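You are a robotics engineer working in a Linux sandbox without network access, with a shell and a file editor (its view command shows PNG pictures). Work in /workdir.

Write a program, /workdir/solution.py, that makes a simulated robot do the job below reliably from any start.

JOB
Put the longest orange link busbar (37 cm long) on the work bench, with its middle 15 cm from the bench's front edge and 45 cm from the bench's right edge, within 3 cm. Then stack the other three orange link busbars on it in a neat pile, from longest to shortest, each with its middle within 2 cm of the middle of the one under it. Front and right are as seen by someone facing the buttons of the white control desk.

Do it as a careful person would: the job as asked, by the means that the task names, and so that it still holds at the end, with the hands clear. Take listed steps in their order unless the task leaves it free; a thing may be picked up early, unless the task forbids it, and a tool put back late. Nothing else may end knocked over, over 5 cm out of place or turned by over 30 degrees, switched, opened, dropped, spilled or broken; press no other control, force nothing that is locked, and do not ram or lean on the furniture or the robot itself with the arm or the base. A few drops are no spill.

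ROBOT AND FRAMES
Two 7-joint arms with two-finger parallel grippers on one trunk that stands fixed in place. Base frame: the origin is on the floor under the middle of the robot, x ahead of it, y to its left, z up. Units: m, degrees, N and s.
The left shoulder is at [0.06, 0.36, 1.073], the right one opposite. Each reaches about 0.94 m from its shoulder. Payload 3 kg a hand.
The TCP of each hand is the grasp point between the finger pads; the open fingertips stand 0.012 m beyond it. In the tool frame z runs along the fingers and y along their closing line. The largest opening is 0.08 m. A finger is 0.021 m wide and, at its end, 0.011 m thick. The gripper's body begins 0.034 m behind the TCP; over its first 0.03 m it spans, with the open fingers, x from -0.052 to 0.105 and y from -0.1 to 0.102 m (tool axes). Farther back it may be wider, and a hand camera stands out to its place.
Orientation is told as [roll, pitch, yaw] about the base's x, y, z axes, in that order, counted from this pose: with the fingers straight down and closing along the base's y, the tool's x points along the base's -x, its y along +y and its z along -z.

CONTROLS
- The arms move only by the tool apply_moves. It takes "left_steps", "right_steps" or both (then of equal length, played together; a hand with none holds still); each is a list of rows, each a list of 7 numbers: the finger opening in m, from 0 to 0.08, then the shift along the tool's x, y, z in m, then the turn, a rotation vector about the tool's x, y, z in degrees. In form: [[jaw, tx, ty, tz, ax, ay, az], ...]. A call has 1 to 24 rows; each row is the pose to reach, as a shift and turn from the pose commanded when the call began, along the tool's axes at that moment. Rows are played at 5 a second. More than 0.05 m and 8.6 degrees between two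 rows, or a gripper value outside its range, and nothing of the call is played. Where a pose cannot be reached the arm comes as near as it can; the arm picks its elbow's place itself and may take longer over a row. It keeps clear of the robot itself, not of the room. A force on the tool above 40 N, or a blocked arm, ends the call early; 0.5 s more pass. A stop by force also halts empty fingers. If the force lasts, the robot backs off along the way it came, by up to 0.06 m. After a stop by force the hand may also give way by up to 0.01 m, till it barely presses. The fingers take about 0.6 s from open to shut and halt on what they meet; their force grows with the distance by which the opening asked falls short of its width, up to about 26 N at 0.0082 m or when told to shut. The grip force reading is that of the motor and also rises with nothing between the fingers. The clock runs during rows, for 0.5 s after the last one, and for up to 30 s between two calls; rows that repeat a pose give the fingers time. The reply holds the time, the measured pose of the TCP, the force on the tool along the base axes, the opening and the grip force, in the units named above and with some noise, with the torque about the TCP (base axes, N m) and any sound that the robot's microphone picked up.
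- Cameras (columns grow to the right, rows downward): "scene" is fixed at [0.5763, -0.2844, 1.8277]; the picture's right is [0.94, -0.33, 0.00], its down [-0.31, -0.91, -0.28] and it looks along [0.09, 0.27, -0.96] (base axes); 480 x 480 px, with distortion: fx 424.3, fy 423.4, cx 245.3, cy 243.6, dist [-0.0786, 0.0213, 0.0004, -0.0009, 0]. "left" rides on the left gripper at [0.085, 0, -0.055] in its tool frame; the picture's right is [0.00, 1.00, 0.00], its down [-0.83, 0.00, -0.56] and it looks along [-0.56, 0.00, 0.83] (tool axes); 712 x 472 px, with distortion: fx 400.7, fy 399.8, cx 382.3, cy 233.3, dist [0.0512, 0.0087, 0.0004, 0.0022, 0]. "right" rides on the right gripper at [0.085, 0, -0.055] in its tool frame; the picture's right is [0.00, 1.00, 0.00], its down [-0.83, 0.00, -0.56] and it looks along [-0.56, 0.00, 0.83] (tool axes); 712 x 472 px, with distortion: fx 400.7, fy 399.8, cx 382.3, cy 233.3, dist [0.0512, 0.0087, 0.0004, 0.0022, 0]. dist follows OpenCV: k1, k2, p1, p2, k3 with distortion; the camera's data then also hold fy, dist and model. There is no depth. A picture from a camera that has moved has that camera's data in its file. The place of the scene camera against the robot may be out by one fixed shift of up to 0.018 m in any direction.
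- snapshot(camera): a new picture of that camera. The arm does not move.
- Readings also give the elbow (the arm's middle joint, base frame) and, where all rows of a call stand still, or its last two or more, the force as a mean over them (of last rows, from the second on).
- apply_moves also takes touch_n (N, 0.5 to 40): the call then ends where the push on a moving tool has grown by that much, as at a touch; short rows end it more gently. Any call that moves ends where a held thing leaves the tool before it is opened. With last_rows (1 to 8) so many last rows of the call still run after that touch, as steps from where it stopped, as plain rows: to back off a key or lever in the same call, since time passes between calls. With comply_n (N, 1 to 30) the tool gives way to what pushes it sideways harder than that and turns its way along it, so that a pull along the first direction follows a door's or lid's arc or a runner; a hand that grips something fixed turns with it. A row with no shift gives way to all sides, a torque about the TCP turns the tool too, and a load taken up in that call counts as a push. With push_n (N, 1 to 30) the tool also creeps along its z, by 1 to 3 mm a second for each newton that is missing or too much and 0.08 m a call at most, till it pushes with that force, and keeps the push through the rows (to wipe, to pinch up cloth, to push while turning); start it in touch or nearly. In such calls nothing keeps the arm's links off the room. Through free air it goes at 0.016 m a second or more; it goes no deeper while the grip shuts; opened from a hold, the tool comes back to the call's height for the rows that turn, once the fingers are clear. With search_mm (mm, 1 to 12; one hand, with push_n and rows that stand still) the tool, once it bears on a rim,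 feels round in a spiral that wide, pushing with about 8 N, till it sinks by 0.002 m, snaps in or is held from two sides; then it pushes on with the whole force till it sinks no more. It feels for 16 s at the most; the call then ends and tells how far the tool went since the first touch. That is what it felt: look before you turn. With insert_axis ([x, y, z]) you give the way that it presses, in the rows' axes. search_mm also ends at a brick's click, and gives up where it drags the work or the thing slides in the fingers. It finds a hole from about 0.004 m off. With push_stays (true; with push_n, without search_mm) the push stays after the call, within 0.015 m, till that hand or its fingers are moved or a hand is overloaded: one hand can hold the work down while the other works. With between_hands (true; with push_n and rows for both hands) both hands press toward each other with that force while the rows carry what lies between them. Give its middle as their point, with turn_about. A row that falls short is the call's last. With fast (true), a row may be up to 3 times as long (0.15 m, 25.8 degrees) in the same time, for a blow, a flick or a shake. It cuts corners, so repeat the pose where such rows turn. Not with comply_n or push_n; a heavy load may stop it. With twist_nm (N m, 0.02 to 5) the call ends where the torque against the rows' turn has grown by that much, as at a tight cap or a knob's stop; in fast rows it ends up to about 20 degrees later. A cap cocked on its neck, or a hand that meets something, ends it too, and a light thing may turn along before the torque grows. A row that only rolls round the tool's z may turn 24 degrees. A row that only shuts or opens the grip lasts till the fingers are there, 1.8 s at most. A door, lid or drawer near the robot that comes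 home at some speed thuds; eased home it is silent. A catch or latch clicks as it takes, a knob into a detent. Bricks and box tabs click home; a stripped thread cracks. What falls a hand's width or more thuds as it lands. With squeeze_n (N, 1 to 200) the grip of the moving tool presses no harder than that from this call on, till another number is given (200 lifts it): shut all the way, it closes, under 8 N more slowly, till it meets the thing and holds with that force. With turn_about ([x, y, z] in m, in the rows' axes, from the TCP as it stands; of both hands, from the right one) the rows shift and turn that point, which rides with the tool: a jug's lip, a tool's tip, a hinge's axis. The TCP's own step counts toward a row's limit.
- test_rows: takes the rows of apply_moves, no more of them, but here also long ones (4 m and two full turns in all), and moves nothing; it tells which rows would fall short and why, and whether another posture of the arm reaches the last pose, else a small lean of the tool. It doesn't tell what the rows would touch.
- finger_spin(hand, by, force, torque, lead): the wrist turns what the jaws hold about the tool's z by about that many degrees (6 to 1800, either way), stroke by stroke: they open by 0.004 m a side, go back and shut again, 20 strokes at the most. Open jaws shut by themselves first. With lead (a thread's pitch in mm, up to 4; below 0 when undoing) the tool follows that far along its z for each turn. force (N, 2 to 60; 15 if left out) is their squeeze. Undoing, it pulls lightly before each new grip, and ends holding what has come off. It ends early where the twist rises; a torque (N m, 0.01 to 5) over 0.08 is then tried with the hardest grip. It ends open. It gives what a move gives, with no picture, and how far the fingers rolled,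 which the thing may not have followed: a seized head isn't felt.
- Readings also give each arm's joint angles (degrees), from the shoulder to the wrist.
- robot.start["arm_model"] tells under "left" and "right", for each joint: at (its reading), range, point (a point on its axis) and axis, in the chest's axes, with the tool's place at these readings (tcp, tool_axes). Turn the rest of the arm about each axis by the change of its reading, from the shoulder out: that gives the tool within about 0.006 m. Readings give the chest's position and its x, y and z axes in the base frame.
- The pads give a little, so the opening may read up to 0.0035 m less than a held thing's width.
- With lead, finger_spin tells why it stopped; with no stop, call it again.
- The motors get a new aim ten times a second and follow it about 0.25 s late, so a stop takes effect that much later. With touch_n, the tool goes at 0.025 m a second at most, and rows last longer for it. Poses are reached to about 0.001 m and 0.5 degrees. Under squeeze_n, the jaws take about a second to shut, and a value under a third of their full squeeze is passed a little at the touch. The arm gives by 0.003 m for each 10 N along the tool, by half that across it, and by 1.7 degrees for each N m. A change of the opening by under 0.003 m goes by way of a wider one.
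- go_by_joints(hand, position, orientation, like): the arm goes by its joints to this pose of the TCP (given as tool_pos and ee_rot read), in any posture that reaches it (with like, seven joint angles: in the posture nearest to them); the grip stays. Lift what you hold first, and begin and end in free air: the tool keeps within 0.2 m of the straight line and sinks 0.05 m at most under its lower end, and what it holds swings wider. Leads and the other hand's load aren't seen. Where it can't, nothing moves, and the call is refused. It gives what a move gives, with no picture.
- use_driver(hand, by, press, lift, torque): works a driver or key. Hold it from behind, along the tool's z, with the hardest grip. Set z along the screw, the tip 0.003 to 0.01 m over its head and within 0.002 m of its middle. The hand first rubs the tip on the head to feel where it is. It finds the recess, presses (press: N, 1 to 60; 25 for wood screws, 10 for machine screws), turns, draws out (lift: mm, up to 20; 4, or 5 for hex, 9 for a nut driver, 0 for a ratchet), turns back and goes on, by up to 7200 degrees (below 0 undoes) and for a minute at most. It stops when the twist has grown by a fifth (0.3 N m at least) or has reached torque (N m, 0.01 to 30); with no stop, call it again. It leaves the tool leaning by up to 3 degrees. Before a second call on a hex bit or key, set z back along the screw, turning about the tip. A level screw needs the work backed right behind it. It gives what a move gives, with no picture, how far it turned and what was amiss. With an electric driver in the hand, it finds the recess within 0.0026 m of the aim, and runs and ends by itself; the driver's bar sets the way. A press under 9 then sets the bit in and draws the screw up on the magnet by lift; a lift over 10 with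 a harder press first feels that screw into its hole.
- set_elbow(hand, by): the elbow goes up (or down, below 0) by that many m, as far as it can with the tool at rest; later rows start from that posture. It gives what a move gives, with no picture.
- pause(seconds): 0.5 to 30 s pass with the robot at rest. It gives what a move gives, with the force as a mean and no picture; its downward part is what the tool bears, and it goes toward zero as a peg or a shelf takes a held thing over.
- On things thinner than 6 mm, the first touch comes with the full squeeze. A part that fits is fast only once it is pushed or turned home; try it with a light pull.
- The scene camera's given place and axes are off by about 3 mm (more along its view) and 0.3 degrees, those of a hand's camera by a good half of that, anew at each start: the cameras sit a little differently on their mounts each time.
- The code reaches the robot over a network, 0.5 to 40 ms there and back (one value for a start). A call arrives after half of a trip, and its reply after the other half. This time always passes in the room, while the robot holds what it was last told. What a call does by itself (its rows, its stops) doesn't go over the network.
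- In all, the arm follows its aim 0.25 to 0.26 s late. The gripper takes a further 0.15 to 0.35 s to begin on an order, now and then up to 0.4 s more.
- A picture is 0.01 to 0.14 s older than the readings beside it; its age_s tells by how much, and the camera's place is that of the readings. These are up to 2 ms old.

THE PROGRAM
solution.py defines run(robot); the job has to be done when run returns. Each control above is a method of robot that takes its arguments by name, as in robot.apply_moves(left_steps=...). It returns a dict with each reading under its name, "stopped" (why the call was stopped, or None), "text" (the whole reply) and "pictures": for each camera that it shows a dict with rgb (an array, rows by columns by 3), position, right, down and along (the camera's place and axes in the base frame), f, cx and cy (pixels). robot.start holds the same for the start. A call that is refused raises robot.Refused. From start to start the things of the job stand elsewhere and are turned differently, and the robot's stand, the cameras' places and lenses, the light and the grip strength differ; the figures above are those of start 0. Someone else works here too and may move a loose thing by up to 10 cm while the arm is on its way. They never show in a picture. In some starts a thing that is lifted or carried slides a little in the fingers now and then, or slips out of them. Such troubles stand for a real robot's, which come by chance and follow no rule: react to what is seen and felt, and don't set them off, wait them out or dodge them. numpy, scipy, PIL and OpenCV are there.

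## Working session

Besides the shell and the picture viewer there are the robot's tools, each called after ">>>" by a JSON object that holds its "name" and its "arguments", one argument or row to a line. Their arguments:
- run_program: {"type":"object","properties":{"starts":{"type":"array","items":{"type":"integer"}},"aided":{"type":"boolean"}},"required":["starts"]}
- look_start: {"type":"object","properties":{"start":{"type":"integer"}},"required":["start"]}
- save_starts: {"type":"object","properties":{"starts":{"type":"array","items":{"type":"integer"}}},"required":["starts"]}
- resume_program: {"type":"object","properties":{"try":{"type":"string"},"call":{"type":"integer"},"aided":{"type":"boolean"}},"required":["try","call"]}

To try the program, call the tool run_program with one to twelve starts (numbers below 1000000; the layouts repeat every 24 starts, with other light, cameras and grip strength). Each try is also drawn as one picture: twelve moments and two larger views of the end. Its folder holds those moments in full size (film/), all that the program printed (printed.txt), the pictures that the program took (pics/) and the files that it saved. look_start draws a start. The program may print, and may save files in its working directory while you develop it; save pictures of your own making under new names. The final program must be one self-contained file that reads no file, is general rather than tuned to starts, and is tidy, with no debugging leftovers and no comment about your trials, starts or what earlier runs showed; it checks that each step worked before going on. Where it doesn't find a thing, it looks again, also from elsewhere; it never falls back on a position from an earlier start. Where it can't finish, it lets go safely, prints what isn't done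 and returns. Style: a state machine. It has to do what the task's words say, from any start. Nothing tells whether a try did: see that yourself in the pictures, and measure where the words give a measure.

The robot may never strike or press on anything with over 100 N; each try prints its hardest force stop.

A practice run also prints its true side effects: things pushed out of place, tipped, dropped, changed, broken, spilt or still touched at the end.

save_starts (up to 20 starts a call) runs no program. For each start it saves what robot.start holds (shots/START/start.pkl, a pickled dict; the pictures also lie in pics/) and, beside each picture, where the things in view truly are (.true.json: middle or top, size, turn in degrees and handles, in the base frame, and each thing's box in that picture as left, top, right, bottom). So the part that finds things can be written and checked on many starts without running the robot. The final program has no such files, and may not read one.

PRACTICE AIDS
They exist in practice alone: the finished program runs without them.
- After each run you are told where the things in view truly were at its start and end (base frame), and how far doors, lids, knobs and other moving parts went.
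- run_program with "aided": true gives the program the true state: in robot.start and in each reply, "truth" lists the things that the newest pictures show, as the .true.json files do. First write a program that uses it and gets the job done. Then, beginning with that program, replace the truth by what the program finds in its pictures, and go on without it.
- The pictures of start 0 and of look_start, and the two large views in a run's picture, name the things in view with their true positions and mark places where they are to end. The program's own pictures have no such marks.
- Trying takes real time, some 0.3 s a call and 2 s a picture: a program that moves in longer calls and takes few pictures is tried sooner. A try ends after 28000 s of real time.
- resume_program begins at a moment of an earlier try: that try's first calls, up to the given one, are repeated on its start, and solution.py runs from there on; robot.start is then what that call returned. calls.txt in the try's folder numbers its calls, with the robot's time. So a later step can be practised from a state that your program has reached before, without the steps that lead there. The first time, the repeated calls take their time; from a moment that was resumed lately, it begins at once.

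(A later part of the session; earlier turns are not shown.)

```bash
cd /workdir && ls && wc -l src/*.py dev/*.py dev/*.sh && cat src/a_see.py
```

```text
dev
pics
runs
shots
solution.py
src
start0
   345 src/a_see.py
   376 src/b_plan.py
   341 src/c_act.py
   967 dev/core.py
    23 dev/data.py
    55 dev/footer.py
    11 dev/geo.py
    15 dev/mont.py
     6 dev/p.py
    19 dev/s2.py
    12 dev/show.py
    16 dev/survey.py
    12 dev/t1.py
    25 dev/t10.py
    18 dev/t2.py
    12 dev/t3.py
    10 dev/t4.py
    18 dev/t5.py
    10 dev/t6.py
    21 dev/t7.py
    16 dev/t8.py
    12 dev/t9.py
     9 dev/v.py
     4 dev/build.sh
     3 dev/p.sh
  2356 total
"""Piles four link busbars, longest first, at a measured spot of the work bench.

A state machine looks at the bench with the hand cameras, plans one move of one
bar, does it under the eye of the camera and the force sensor, and looks again.
Lengths are in m and angles in radians, in the robot's base frame.
"""
from copy import copy
from dataclasses import dataclass, replace
from enum import Enum, auto

import cv2
import numpy as np
from scipy import ndimage
from scipy.spatial.transform import Rotation

# The job.
FROM_FRONT, FROM_RIGHT = 0.15, 0.45

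# How far a bar may lie from a place and still count as there: along it, across it and in degrees.
GOAL_TOLERANCE = (0.012, 0.012, 15)
PILE_TOLERANCE = (0.008, 0.004, 2.5)
SURVEY_TOLERANCE = (0.018, 0.016, 4)

# A link busbar: an orange sleeve with a label in its middle and two bare ends.
BAR_LENGTHS = (0.368, 0.328, 0.288, 0.248)
BAR_WIDTH, BAR_HEIGHT, BARE_END = 0.022, 0.008, 0.024
LABEL_LENGTH, LABEL_WIDTH = 0.050, 0.014

# The robot. Its tools always point straight down; a hand's yaw is that of its camera's line of sight.
HANDS = ("right", "left")
SIDE = {"right": -1, "left": 1}
SHOULDER = {hand: np.array([0.06, 0.36 * SIDE[hand]]) for hand in HANDS}
REACH, FARTHEST = 0.785, 1.05
FINGERTIP, FINGER_WIDTH, FINGER_THICKNESS = 0.012, 0.021, 0.012
FULL_OPENING = 0.08

# The map of the bench's surroundings: its cell and its extent.
CELL = 0.004
MAP_X, MAP_Y = np.arange(0.2, 1.3, CELL), np.arange(-1.2, 1.0, CELL)


# ---------------------------------------------------------------- geometry

def first(results):
    """The first result that is something, or None."""
    return next(filter(None, results), None)


def heading(yaw):
    return np.stack([np.cos(yaw), np.sin(yaw)], axis=-1)


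def across(yaw):
    return heading(yaw + np.pi / 2)


def half_turn(angle):
    """The angle folded into +-90 degrees: a bar looks the same from both ends."""
    return (angle + np.pi / 2) % np.pi - np.pi / 2


def at_height(xy, z):
    return np.concatenate([xy, np.full(np.shape(xy)[:-1] + (1,), z)], axis=-1)


def ticks(half, step):
    """Evenly spaced values round 0 that reach at least to +-half."""
    count = int(np.ceil(half / step - 1e-9))
    return np.arange(-count, count + 1) * step


def map_points():
    return np.stack(np.meshgrid(MAP_X, MAP_Y, indexing="ij"), axis=-1)


@dataclass(frozen=True)
class Bar:
    """Where a bar lies; its level is the number of bars under it."""
    length: float
    middle: np.ndarray
    yaw: float
    level: int = 0
    label_up: bool = True

    def points(self):
        count = int(self.length / 0.006)
        return self.middle + np.linspace(-0.5, 0.5, count)[:, None] * self.length * heading(self.yaw)

    def gap(self, points):
        """The distance of points from the bar's outline, below 0 inside it."""
        along = np.abs((points - self.middle) @ heading(self.yaw)) - self.length / 2
        aside = np.abs((points - self.middle) @ across(self.yaw)) - BAR_WIDTH / 2
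        outside = np.hypot(np.maximum(along, 0), np.maximum(aside, 0))
        return outside + np.minimum(np.maximum(along, aside), 0)

    def overlaps(self, other):
        return self.gap(other.points()).min() < 0.003

    def lies_like(self, other, along, aside, degrees):
        shift = self.middle - other.middle
        return (abs(shift @ heading(other.yaw)) <= along and abs(shift @ across(other.yaw)) <= aside
                and abs(half_turn(self.yaw - other.yaw)) <= np.radians(degrees))


# ------------------------------------------------------------------ seeing

class View:
    """A hand camera's picture, to be sampled at points of the room."""

    def __init__(self, picture, tcp, tool_axes, opening):
        self.picture = picture
        finger = np.array([[x, opening / 2 + y, z] for x in (-0.014, 0.014)
                           for y, z in ((-0.002, 0.015), (0.017, 0.015), (-0.002, -0.03), (0.034, -0.03))])
        self.usable = ~self._outlines(tcp + finger * (1, side, 1) @ tool_axes.T for side in (-1, 1))
        rgb = cv2.GaussianBlur(picture["rgb"].astype(np.float32), (0, 0), 0.7) + 1
        grey = rgb[self.usable & (np.ptp(rgb, axis=2) < 0.35 * rgb.max(axis=2))][::7]
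        self.rgb = rgb / np.median(grey / grey.mean(axis=1, keepdims=True), axis=0)
        self.layers = np.dstack([self._orange(), self.usable]).astype(np.float32)

    def _outlines(self, bodies):
        """The pixels that these convex bodies cover, each given by its corners."""
        covered = np.zeros(self.picture["rgb"].shape[:2], np.uint8)
        for corners in bodies:
            pixels = np.stack(self.pixels(corners), axis=-1)
            if np.abs(pixels).max() < 4000:
                cv2.fillConvexPoly(covered, cv2.convexHull(pixels.astype(np.int32)), 1)
        return covered.astype(bool)

    def without(self, bars, z, margin):
        """This view with some bars blotted out, down to the bench at height z."""
        pieces = []
        for bar in bars:
            line = replace(bar, length=bar.length + 2 * margin).points()
            rims = np.stack([at_height(line + side * (BAR_WIDTH / 2 + margin) * across(bar.yaw), height)
                             for side in (-1, 1) for height in (z, z + (bar.level + 1) * BAR_HEIGHT)], axis=1)
            pieces += list(np.concatenate([rims[:-1], rims[1:]], axis=1))
        view = copy(self)
        view.usable = self.usable & ~self._outlines(pieces)
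        view.layers = self.layers * view.usable[..., None]
        return view

    def _orange(self):
        """For each pixel, from 0 to 1: how surely it has a sleeve's strong orange and not that of copper."""
        red, green, blue = np.moveaxis(self.rgb, 2, 0)
        hue = (green - blue) / np.maximum(red - blue, 1)
        strength = np.where((hue > 0.24) & (hue < 0.58) & (red > 35), (red - blue) / red, 0)
        strong = strength[self.usable & (strength > 0.6)]
        full = np.median(strong) if strong.size > 200 else 0.77
        near_sleeve = np.clip(0.5 + (cv2.dilate(strength, np.ones((3, 3))) / full - 0.82) / 0.16, 0, 1)
        return np.minimum(near_sleeve, np.clip(2 * strength / full - 0.6, 0, 1)) * self.usable

    def pixels(self, points):
        picture = self.picture
        rays = points - picture["position"]
        depth = np.maximum(rays @ picture["along"], 1e-3)
        x, y = rays @ picture["right"] / depth, rays @ picture["down"] / depth
        x, y = np.clip(x, -4, 4), np.clip(y, -4, 4)
        k1, k2, p1, p2, k3 = picture["dist"]
        r2 = x * x + y * y
        gain = 1 + r2 * (k1 + r2 * (k2 + r2 * k3))
        column = picture["cx"] + picture["f"] * (x * gain + 2 * p1 * x * y + p2 * (r2 + 2 * x * x))
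        row = picture["cy"] + picture["fy"] * (y * gain + p1 * (r2 + 2 * y * y) + 2 * p2 * x * y)
        return column.astype(np.float32), row.astype(np.float32)

    def sample(self, layer, xy, z):
        """A layer's values at a 2-D array of places at one height; 0 outside the picture."""
        return cv2.remap(np.asarray(layer, np.float32), *self.pixels(at_height(xy, z)), cv2.INTER_LINEAR)

    def shows(self, xy, z):
        return self.sample(self.usable, xy[None], z)[0] > 0.9


@dataclass
class Sighting:
    """A bar as one view shows it, and how many of its label's edges and of its ends were in view."""
    bar: Bar
    score: float
    label_edges: int
    ends: int

    @property
    def centred(self):
        """Whether enough was seen to tell where the bar's middle is."""
        return self.label_edges + self.ends > 0

    @property
    def measured(self):
        """Whether enough was seen to tell the bar's length."""
        return self.ends == 2 or (self.ends == 1 and self.label_edges == 2)


def best_match(view, guesses, z, along, aside, turns, step):
    """The best fit of one of the guesses, which are kinds of bar at one place, when shifted and turned.

    Orange counts for a fit where the sleeve would be, and against it on the label, on the bare
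    ends and beside the bar. There it must also show at the foot's height, or it is just the bar's
    flank. Gives the score, the bar and the share of orange in these four zones.
    """
    s, t = ticks(along, step), ticks(aside, step)
    rim_s, rim_t = int(max(BAR_LENGTHS) / 2 / step) + 1, int(BAR_WIDTH / step)
    strip_s, strip_t = ticks(s[-1] + rim_s * step, step), ticks(t[-1] + rim_t * step, step)

    def box(sums, length, width):
        rows, columns = int(width / 2 / step), int(length / 2 / step)
        band = sums[rim_t + rows + 1:][:len(t)] - sums[rim_t - rows:][:len(t)]
        return band[:, rim_s + columns + 1:][:, :len(s)] - band[:, rim_s - columns:][:, :len(s)]

    matches = []
    centre, foot_z = guesses[0].middle, z - (guesses[0].level + 1) * BAR_HEIGHT
    for yaw in guesses[0].yaw + turns:
        places = centre + strip_s[None, :, None] * heading(yaw) + strip_t[:, None, None] * across(yaw)
        top, foot = view.sample(view.layers, places, z), view.sample(view.layers, places, foot_z)
        top, solid = cv2.integral(top), cv2.integral(np.minimum(top, foot))
        for guess in guesses:
            sleeved = guess.length - 2 * BARE_END
            label = box(top, LABEL_LENGTH, LABEL_WIDTH) * guess.label_up
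            sleeve = box(top, sleeved, BAR_WIDTH) - label
            bare = box(top, guess.length, BAR_WIDTH) - sleeve - label
            beside = box(solid, sleeved, BAR_WIDTH + 0.01) - box(solid, sleeved, BAR_WIDTH)
            scores = sleeve @ [2, -1] + label @ [-3, 1] - 0.3 * bare[..., 0] - beside[..., 0]
            row, column = np.unravel_index(scores.argmax(), scores.shape)
            bar = replace(guess, middle=centre + s[column] * heading(yaw) + t[row] * across(yaw), yaw=yaw)
            shares = [zone[row, column, 0] / (zone[row, column, 1] + 5) for zone in (sleeve, label, bare, beside)]
            matches.append((scores[row, column] * step ** 2, bar, shares))
    return max(matches, key=lambda match: match[0])


def locate(view, guess, z, along, aside, degrees=9, lengths=None):
    """Looks near the guess for a bar whose top is at height z. Gives a sighting or None."""
    guesses = [replace(guess, length=length, label_up=label_up) for length in lengths or [guess.length]
               for label_up in (guess.label_up, not guess.label_up)]
    _, bar, _ = best_match(view, guesses, z, along, aside, np.radians(ticks(degrees, 1.5)), 0.002)
    score, bar, shares = best_match(view, [bar], z, 0.005, 0.003, np.radians(ticks(1.5, 0.3)), 0.002 / 3)
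    sleeve, label, bare, beside = shares
    if score < 0.025 * BAR_WIDTH or sleeve < 0.76 or label > 0.5 or bare > 0.7:
        return None
    if beside > (0.65 if bar.label_up else 0.3):
        return None

    def edges_in_view(distance):
        probes = (distance + np.array([[-0.006], [0.006]])) * heading(bar.yaw)
        return sum(bool(view.shows(bar.middle + side * probes, z).all()) for side in (-1, 1))

    label_edges = edges_in_view(LABEL_LENGTH / 2) if bar.label_up else 0
    return Sighting(bar, score, label_edges, edges_in_view(bar.length / 2 - BARE_END))


def sightings_in(view, z):
    """All bars that the view shows well enough to tell their length, with their tops at height z."""
    places = map_points()
    orange = view.sample(view.layers[..., 0], places, z)
    dx, dy = np.gradient(cv2.GaussianBlur(orange, (0, 0), 1))
    xx, yy, xy = (cv2.GaussianBlur(product, (0, 0), 4) for product in (dx * dx, dy * dy, dx * dy))
    stripe = np.hypot(xx - yy, 2 * xy) * (orange > 0.5) * (places[..., 0] < FARTHEST)
    for _ in range(14):
        peak = np.unravel_index(stripe.argmax(), stripe.shape)
        if stripe[peak] < 0.012:
            break
        piece = Bar(0.08, places[peak], np.arctan2(2 * xy[peak], xx[peak] - yy[peak]) / 2 + np.pi / 2)
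        stripe[piece.gap(places) < 0.006] = 0
        seen = locate(view, piece, z, 0.16, 0.02, lengths=BAR_LENGTHS)
        if seen:
            stripe[seen.bar.gap(places) < 0.004] = 0
            if seen.measured and seen.bar.middle[0] < FARTHEST:
                yield seen


def find_bars(views, z):
    """The bars on the bench at height z, by length: for each length and each place the clearest sighting."""
    sightings = [seen for view in views for seen in sightings_in(view, z + BAR_HEIGHT)]
    bars = {}
    for seen in sorted(sightings, key=lambda seen: -seen.score):
        if not any(bar.lies_like(seen.bar, 0.03, 0.011, 4) for bar in bars.values()):
            bars.setdefault(seen.bar.length, seen.bar)
    return bars


def height_of_bars(pairs, heights):
    """Of these heights, the one at which the orange in both views of each pair coincides, or None."""
    places = map_points()
    shares = []
    for z in heights:
        both = either = 0.0
        for pair in pairs:
            a, b = (view.sample(view.layers, places, z) for view in pair)
            both += np.minimum(a[..., 0], b[..., 0]).sum()
            either += (np.maximum(a[..., 0], b[..., 0]) * a[..., 1] * b[..., 1]).sum()
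        shares.append(both / (either + 100))
    shares = ndimage.gaussian_filter1d(shares, 1.0)
    return float(heights[shares.argmax()]) if shares.max() > 0.3 else None


def bare_bench(view, z, bars):
    """The map's cells where the view shows the bare bench top: the even surface that the bars lie on."""
    shade = np.log(cv2.GaussianBlur(view.rgb, (0, 0), 1.3) + 8)
    slope = np.hypot(cv2.Sobel(shade, -1, 1, 0, scale=1 / 8), cv2.Sobel(shade, -1, 0, 1, scale=1 / 8)).max(axis=2)
    even = view.usable & (slope < max(0.009, 3.5 * np.median(slope)))
    seeds = np.concatenate([bar.points() + aside * across(bar.yaw)
                            for bar in bars for aside in (-0.05, -0.035, 0.035, 0.05)])
    seeds = seeds[view.sample(even, seeds[None], z)[0] > 0.99]
    if len(seeds) < 10:
        return np.zeros((len(MAP_X), len(MAP_Y)), bool)
    columns, rows = (np.rint(axis).astype(int) for axis in view.pixels(at_height(seeds, z)))
    tint = cv2.GaussianBlur(shade - shade.mean(axis=2, keepdims=True), (0, 0), 2)
    even &= np.linalg.norm(tint - np.median(tint[rows, columns], axis=0), axis=2) < 0.06
    disc = cv2.getStructuringElement(cv2.MORPH_ELLIPSE, (7, 7))
    parts, _ = ndimage.label(cv2.erode(even.astype(np.uint8), disc))
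    hits = np.bincount(parts[rows, columns], minlength=parts.max() + 1)
    hits[0] = 0
    bare = cv2.dilate(((parts == hits.argmax()) & (parts > 0)).astype(np.uint8), disc, iterations=2).astype(bool)
    holes, _ = ndimage.label(~bare)
    bare |= np.bincount(holes.ravel())[holes] < 120
    return view.sample(bare & view.usable, map_points(), z) > 0.5


def straight_edge(bare, seen, axis):
    """The line (a point and its direction) along which the bench begins on that axis of the map, or None."""
    places = map_points()
    if axis == 1:
        bare, seen, places = bare.T, seen.T, places.swapaxes(0, 1)
    lanes = np.flatnonzero(bare.any(axis=0))
    starts = bare[:, lanes].argmax(axis=0)
    points, in_view = places[starts, lanes], seen[np.maximum(starts - 5, 0), lanes]
    best_score, best = 40, None
    for yaw in np.pi / 2 * axis + np.radians(ticks(15, 0.5)) if len(points) else ():
        depths = points @ heading(yaw)
        inside = depths[None, :] - depths[:, None]
        on_line = (np.abs(inside) < 0.005) & in_view
        scores = on_line.sum(axis=1) - 2 * (inside < -0.012).sum(axis=1)
        if scores.max() > best_score:
            best_score, best = scores.max(), points[on_line[scores.argmax()]]
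    if best is None:
        return None
    direction = np.linalg.svd(best - best.mean(axis=0), full_matrices=False)[2][0]
    return best.mean(axis=0), direction * np.sign(direction[1 - axis])


def bench_edges(views, z, bars):
    """The bench's front and right edge, or None. Stretches that a bar lies along are left out."""
    places = map_points()
    bare = np.any([bare_bench(view, z, bars) for view in views], axis=0)
    seen = np.any([view.sample(view.usable, places, z) > 0.9 for view in views], axis=0)
    seen &= np.min([bar.gap(places) for bar in bars], axis=0) > 0.012
    front, right = straight_edge(bare, seen, 0), straight_edge(bare, seen, 1)
    return (front, right) if front and right and abs(front[1] @ right[1]) < 0.05 else None
```

```bash
cd /workdir && cat src/b_plan.py
```

```text
# ------------------------------------------------------ what is known of the bench

class Bench:
    """The bench top: its height, its front and right edge, the room on it and the bars.

    The bars are kept by length, in the order in which they came to lie, so of two
    that overlap the later one is on top.
    """

    TRIM = 0.005  # the bare top ends this far inside the bench's edges

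    def __init__(self, z, front, right):
        self.z = z
        self.felt = False  # whether a touch has confirmed z
        self.leftward = front[1]
        self.inward = np.array([self.leftward[1], -self.leftward[0]])
        self.corner = ((front[0] @ self.inward - self.TRIM) * self.inward
                       + (right[0] @ self.leftward - self.TRIM) * self.leftward)
        self.goal = Bar(BAR_LENGTHS[0], self.place(FROM_FRONT, FROM_RIGHT),
                        np.arctan2(self.leftward[1], self.leftward[0]))
        self.bars = {}
        self.taken = self.inside(map_points()) > 0
        self.room_map = None

    def place(self, from_front, from_right):
        return self.corner + np.multiply.outer(from_front, self.inward) + np.multiply.outer(from_right, self.leftward)

    def inside(self, points):
        return np.minimum((points - self.corner) @ self.inward, (points - self.corner) @ self.leftward)

    def underside(self, bar):
        return self.z + bar.level * BAR_HEIGHT

    def top(self, bar):
        return self.underside(bar) + BAR_HEIGHT

    def room(self, points):
        """The distance of points from the nearest thing on the bench that is no bar, below 0 inside it."""
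        cells = np.moveaxis((points - [MAP_X[0], MAP_Y[0]]) / CELL, -1, 0)
        return ndimage.map_coordinates(self.room_map, cells, order=1, mode="nearest")

    def others(self, bar):
        return [other for other in self.bars.values() if other.length != bar.length]

    def settled(self, bar):
        """The bar with the level at which it rests if it was laid there last."""
        below = [other.level for other in self.others(bar) if other.gap(bar.middle) < 0]
        return replace(bar, level=1 + max(below, default=-1))

    def forget(self, bar):
        self.bars.pop(bar.length, None)

    def record(self, bar):
        """Notes that a bar has come to lie somewhere new."""
        self.forget(bar)
        self.bars[bar.length] = self.settled(bar)

    def topmost(self, bar):
        """The bar that has to be lifted first to free this one: itself if nothing lies on it."""
        order = list(self.bars)
        for length in order[order.index(bar.length) + 1:]:
            if bar.overlaps(self.bars[length]):
                return self.topmost(self.bars[length])
        return bar

    def piled(self):
        """How many bars, from the longest on, lie where and how the job wants them."""
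        for count, length in enumerate(BAR_LENGTHS):
            bar = self.bars.get(length)
            tolerance = PILE_TOLERANCE if count else GOAL_TOLERANCE
            if not (bar and bar.label_up and bar.level == count and bar.lies_like(self.target(count), *tolerance)):
                return count
        return len(BAR_LENGTHS)

    def target(self, count):
        """Where the next bar belongs when so many are piled."""
        below = self.bars[BAR_LENGTHS[count - 1]] if count else self.goal
        return replace(below, length=BAR_LENGTHS[count], level=count)

    def identify(self, views, place):
        """The bar that the views show at about this place and level, or None."""
        sightings = [locate(view, place, self.top(place), 0.12, 0.016, lengths=BAR_LENGTHS) for view in views]
        sightings = [seen for seen in sightings if seen and seen.measured]
        return max(sightings, key=lambda seen: seen.score).bar if sightings else None

    def update_bars(self, views):
        """Keeps the bars that are still in place and those under them, then searches for the others."""
        known = list(self.bars.values())
        lost = [length for length in BAR_LENGTHS if length not in self.bars]
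        kept, new = {}, []
        for bar in reversed(known):
            covered = any(bar.overlaps(upper) for upper in [*kept.values(), *new])
            seen = bar if covered else self.identify(views, bar)
            if seen and seen.length == bar.length:
                kept[bar.length] = bar if seen.lies_like(bar, *SURVEY_TOLERANCE) else seen
            elif seen and seen.length in lost and seen.length not in self.bars:
                kept[bar.length] = bar
                new.append(self.identify(views, replace(seen, level=bar.level + 1)) or seen)
                lost.remove(seen.length)
            else:
                lost.append(bar.length)
        while lost:
            found = find_bars([view.without([*kept.values(), *new], self.z, 0.003) for view in views], self.z)
            bar = first(map(found.get, lost))
            if bar is None:
                break
            new.append(bar)
            lost.remove(bar.length)
            kept.update({under.length: under for under in known if under.length in lost and under.overlaps(bar)})
            lost = [length for length in lost if length not in kept]
        self.bars = {bar.length: kept[bar.length] for bar in known if bar.length in kept}
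        for bar in reversed(new):
            self.record(bar)

    def update_room(self, views):
        """Maps as taken whatever the views show that is neither bare bench nor a bar."""
        places = map_points()
        bars = list(self.bars.values())
        bare, seen = np.zeros((2, *self.taken.shape), bool)
        for view in views:
            cells = bare_bench(view, self.z, bars)
            bare |= cells
            seen |= cells.any() & (view.sample(view.usable, places, self.z) > 0.9)
        rim = np.min([bar.gap(places) - bar.level * BAR_HEIGHT for bar in bars], axis=0)
        unclear = np.where(seen, ~bare, self.taken) & (self.inside(places) > 0.02)
        solid = ndimage.binary_opening(unclear & (rim > 0.024), iterations=2)
        self.taken = ndimage.binary_dilation(solid, iterations=5, mask=unclear & (rim > 0))
        inside, outside = ndimage.distance_transform_edt(self.taken), ndimage.distance_transform_edt(~self.taken)
        self.room_map = CELL * (outside - inside)


# ---------------------------------------------------------------- planning

def rectangle(along, aside):
    spans = [np.linspace(low, high, int((high - low) / 0.012) + 2) for low, high in (along, aside)]
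    return np.stack(np.meshgrid(*spans), axis=-1).reshape(-1, 2)


def footprint(bar):
    return rectangle((-bar.length / 2, bar.length / 2), (-BAR_WIDTH / 2, BAR_WIDTH / 2))


def spread(shape, middles, yaws):
    """The points of a shape for each of several places and yaws."""
    yaws = np.broadcast_to(yaws, len(middles))
    return middles[:, None] + shape[:, :1] * heading(yaws)[:, None] + shape[:, 1:] * across(yaws)[:, None]


def sweep(places):
    """Middles and yaws, closely spaced, on the straight ways between the places."""
    poses = []
    for start, end in zip(places, places[1:]):
        count = int(np.linalg.norm(end.middle - start.middle) / 0.015 + abs(end.yaw - start.yaw) / 0.08) + 2
        poses.append(np.linspace([*start.middle, start.yaw], [*end.middle, end.yaw], count))
    poses = np.concatenate(poses)
    return poses[:, :2], poses[:, 2]


def facing(hand, bar):
    """The bar with its yaw told so that this hand's wrist can take it."""
    return replace(bar, yaw=bar.yaw % np.pi - (np.pi if hand == "left" else 0))


# The gripper's body and its camera, from above.
HAND_SHAPE = np.concatenate([rectangle((-0.036, 0.036), (-0.102, 0.102)), rectangle((-0.105, 0.052), (-0.03, 0.03))])


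@dataclass(frozen=True)
class Grip:
    """How a hand meets a bar: where, counted from its middle along and across it, and opened how wide.

    The fingers close on the bar's sides, or, if it presses, both fingertips stand on its top.
    """
    hand: str
    offset: float = 0.0
    opening: float = 0.04
    aside: float = 0.0
    presses: bool = False

    def tcp(self, bar):
        return bar.middle + self.offset * heading(bar.yaw) + self.aside * across(bar.yaw)

    def turn(self):
        return self.presses * SIDE[self.hand] * np.pi / 2

    def yaw(self, bar):
        return bar.yaw + self.turn()

    def _on_bar(self, shape):
        return spread(shape, np.array([[self.offset, self.aside]]), self.turn())[0]

    def body(self):
        return self._on_bar(HAND_SHAPE)

    def fingers(self):
        one = rectangle((-FINGER_WIDTH / 2, FINGER_WIDTH / 2), (self.opening / 2, self.opening / 2 + FINGER_THICKNESS))
        return self._on_bar(np.concatenate([one, one * [1, -1]]))

    def stretch(self, middles, yaws):
        """How far the hand is from its shoulder when the bar is at each of these places."""
        tcps = spread(np.array([[self.offset, self.aside]]), middles, yaws)[:, 0]
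        return np.linalg.norm(tcps - SHOULDER[self.hand], axis=-1)


@dataclass
class Move:
    """One bar taken from where it lies along a route of places to its end, or turned over where it lies."""
    bar: Bar
    grip: Grip
    route: list
    end: Bar
    turns_over: bool = False


class Planner:
    """Chooses the next move. One hand lays the whole pile, so that its camera's errors cancel."""

    CENTRED = 0.021   # a grip this near the middle carries a bar level
    BAR_ROOM = 0.037  # from a bar's outline to the middle line of the next, for a finger between them
    BESIDE = 0.06     # from here the carrying hand's camera sees the pile
    STUB = 0.016      # from the pinch to the bar's end when it is turned over

    def __init__(self, bench, failed_grips, hand_room):
        self.bench = bench
        self.failed_grips = failed_grips
        self.hand_room = hand_room  # between the gripper's body and other things
        self.stacker = min(HANDS, key=lambda hand: np.linalg.norm(bench.goal.middle - SHOULDER[hand]))
        self.count = bench.piled()
        self.target = bench.target(self.count)

    def next_move(self, may_drag):
        bench = self.bench
        wanted = bench.bars[self.target.length]
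        loose = [bar for bar in bench.others(wanted) if bar.length not in BAR_LENGTHS[:self.count]]
        in_the_way = [bar for bar in loose if self.target.gap(bar.points()).min() < self.BAR_ROOM]
        if bench.topmost(wanted) is not wanted:
            in_the_way = [wanted]
        if in_the_way:
            return first(self.set_aside(bench.topmost(bar), may_drag) for bar in in_the_way)
        neighbours = [bench.topmost(bar) for bar in loose if wanted.gap(bar.points()).min() < 0.08]
        move = self.stack(wanted) if wanted.label_up else self.turn_over(wanted)
        return move or first(self.set_aside(bar, may_drag) for bar in [wanted, *neighbours])

    def fits(self, grip, bar, middles, reach=REACH):
        """For each of these middles of the bar: whether the grip is in reach and touches nothing else."""
        fits = grip.stretch(middles, bar.yaw) < reach
        fits &= self.bench.room(spread(grip.body(), middles, bar.yaw)).min(axis=1) > self.hand_room
        fingers = spread(grip.fingers(), middles, bar.yaw)
        for other in self.bench.others(bar):
            if other.level >= bar.level:
                margin = 0.003 if grip.presses else 0.004 + 0.003 * (other.level - bar.level)
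                fits &= other.gap(fingers).min(axis=1) > margin
        return fits

    def best_grip(self, bar, hand, presses=False):
        """Of the hand's grips that fit the bar the one nearest to its middle, or None."""
        bar = facing(hand, bar)
        if presses:
            grips = (Grip(hand, offset, 0.06, aside, True) for aside in (0, -0.006, 0.006, -0.012, 0.012)
                     for offset in sorted(ticks(bar.length / 2 - 0.055, 0.01), key=abs))
        elif sum(bar.gap(spot) < 0.005 for spot in self.failed_grips) < 3:
            grips = (Grip(hand, offset, opening) for offset in sorted(ticks(bar.length / 2 - 0.025, 0.01), key=abs)
                     for opening in (0.04, 0.032))
        else:
            return None
        return first(grip for grip in grips if self.fits(grip, bar, bar.middle[None])[0]
                     and sum(np.linalg.norm(grip.tcp(bar) - spot) < 0.012 for spot in self.failed_grips) < 2 + presses)

    def stack(self, bar):
        """The move that lays the bar on the pile, if one can."""
        start, end = facing(self.stacker, bar), facing(self.stacker, self.target)
        grip = self.best_grip(bar, self.stacker)
        if grip is None or abs(grip.offset) > self.CENTRED:
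            return None
        stops = [replace(end, middle=end.middle + side * self.BESIDE * across(end.yaw)) for side in (-1, 1)]
        for stop in sorted(stops, key=lambda stop: np.linalg.norm(stop.middle - start.middle)) if self.count else [end]:
            route = self.route(grip, start, stop)
            if route and self.passable(grip, [stop, end]):
                return Move(start, grip, route, end)
        return None

    def can_turn_over(self, hand, bar, middles):
        """For each of these middles: whether the hand has room at both ends of the bar, and reach to raise it."""
        offsets = np.linspace(-1, 1, 5) * (bar.length / 2 - self.STUB)
        return np.all([self.fits(Grip(hand, offset), facing(hand, bar), middles, REACH - 0.07)
                       for offset in offsets], axis=0)

    def turn_over(self, bar):
        """The move that turns the bar label up where it lies, if one can."""
        if bar.level == 0 and self.bench.inside(bar.points()).min() > 0.045:
            for hand in HANDS:
                if self.can_turn_over(hand, bar, bar.middle[None])[0]:
                    start = facing(hand, bar)
                    return Move(start, Grip(hand, self.STUB - bar.length / 2), [], start, turns_over=True)
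        return None

    def set_aside(self, bar, may_drag):
        """The shortest move to a free spot, best one from which the bar can be laid on the pile."""
        bench = self.bench
        grips = [self.best_grip(bar, hand, presses) for hand in HANDS for presses in {False, may_drag}]
        from_front, from_right = np.meshgrid(np.arange(0.05, 0.36, 0.01), np.arange(0.15, 1.1, 0.02))
        spots = bench.place(from_front.ravel(), from_right.ravel())
        spots = spots[np.linalg.norm(spots - bar.middle, axis=1) > 0.025]
        options = []
        for yaw in (bench.goal.yaw, bar.yaw):
            laid = replace(bar, yaw=yaw, level=0)
            middles, costs = self.rate_spots(laid, spots)
            ways = np.linalg.norm(middles - bar.middle, axis=1)
            for grip in filter(None, grips):
                if yaw == bar.yaw or not grip.presses:
                    end = facing(grip.hand, laid)
                    efforts = (20 if grip.presses else 1) * ways + 3 * abs(grip.offset) + 0.2 * abs(np.sin(yaw - bench.goal.yaw))
                    options += [(costs[i] + efforts[i], grip, replace(end, middle=middles[i]))
                                for i in np.flatnonzero(self.fits(grip, end, middles))]
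        for _, grip, end in sorted(options, key=lambda option: option[0])[:300:3]:
            start = facing(grip.hand, bar)
            route = self.route(grip, start, end)
            if route:
                return Move(start, grip, route, end)
        return None

    def rate_spots(self, bar, middles):
        """Those of these middles at which the bar lies clear of all else and can be taken again, and their costs."""
        bench = self.bench
        line = spread(rectangle((-bar.length / 2, bar.length / 2), (0, 0)), middles, bar.yaw)
        gaps = np.min([other.gap(line).min(axis=1) for other in [bench.goal, *bench.others(bar)]], axis=0)
        free = (gaps > self.BAR_ROOM + 0.008) & (bench.room(line).min(axis=1) > 0.03)
        free &= bench.inside(line).min(axis=1) > (0.03 if bar.label_up else 0.055)
        middles, gaps = middles[free], gaps[free]
        costs = np.full(len(middles), np.inf)
        for hand in HANDS:
            ready = hand == self.stacker if bar.label_up else self.can_turn_over(hand, bar, middles)
            cost = 1 - ready + 4 * np.maximum(Grip(hand).stretch(middles, bar.yaw) - (REACH - 0.03), 0)
            costs = np.minimum(costs, np.where(self.fits(Grip(hand), facing(hand, bar), middles), cost, np.inf))
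        costs += (0.5 * np.linalg.norm(middles - bench.goal.middle, axis=1)
                  + 5 * np.maximum(self.BAR_ROOM + 0.02 - gaps, 0) + 3 * np.maximum(0.07 - bench.inside(middles), 0))
        return middles[costs < np.inf], costs[costs < np.inf]

    def route(self, grip, start, end):
        """The places to pass: straight to the end, or else, when carrying, by way of one nearby."""
        shifts = [] if grip.presses else sorted(rectangle((-0.12, 0.06), (-0.12, 0.12))[::3], key=np.linalg.norm)
        routes = [[end]] + [[replace(start, middle=start.middle + shift), end] for shift in shifts]
        return first(route for route in routes if self.passable(grip, [start, *route]))

    def passable(self, grip, places):
        """Whether the way is in reach and over the bench, and nowhere leads too near to something."""
        bench, bar = self.bench, places[0]
        middles, yaws = sweep(places)
        if grip.stretch(middles, yaws).max() > REACH or bench.inside(middles).min() < 0:
            return False
        checks = [(bench.room, footprint(bar), 0.01), (bench.room, grip.body(), self.hand_room)]
        if grip.presses:
            checks += [(other.gap, footprint(bar), 0.01) for other in bench.others(bar)]
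        for distance, shape, wanted in checks:
            room = distance(spread(shape, middles, yaws)).min(axis=1)
            if room.min() < min(wanted, room[0]) - 0.002:
                return False
        return True


def plan_move(bench, failed_grips):
    """The next move: with ample room for the hand, else with little, and by dragging only if no grip fits.

    The map counts a thing's shadow as part of it, so a little less than no room is still enough.
    """
    choices = [(0.012, False), (0.002, False), (0.012, True), (-0.008, False), (-0.008, True)]
    return first(Planner(bench, failed_grips, hand_room).next_move(may_drag) for hand_room, may_drag in choices)


def carrying_height(bench, grip, start, end):
    """For a bar's underside: as low as clears all on the way, so that a bar that slips does not fall far."""
    shape = np.concatenate([footprint(start), replace(grip, opening=BAR_WIDTH).fingers()])
    swept = spread(shape, *sweep([start, end]))
    return max([bench.top(other) for other in bench.others(start) if other.gap(swept).min() < 0.015] + [bench.z]) + 0.014
```

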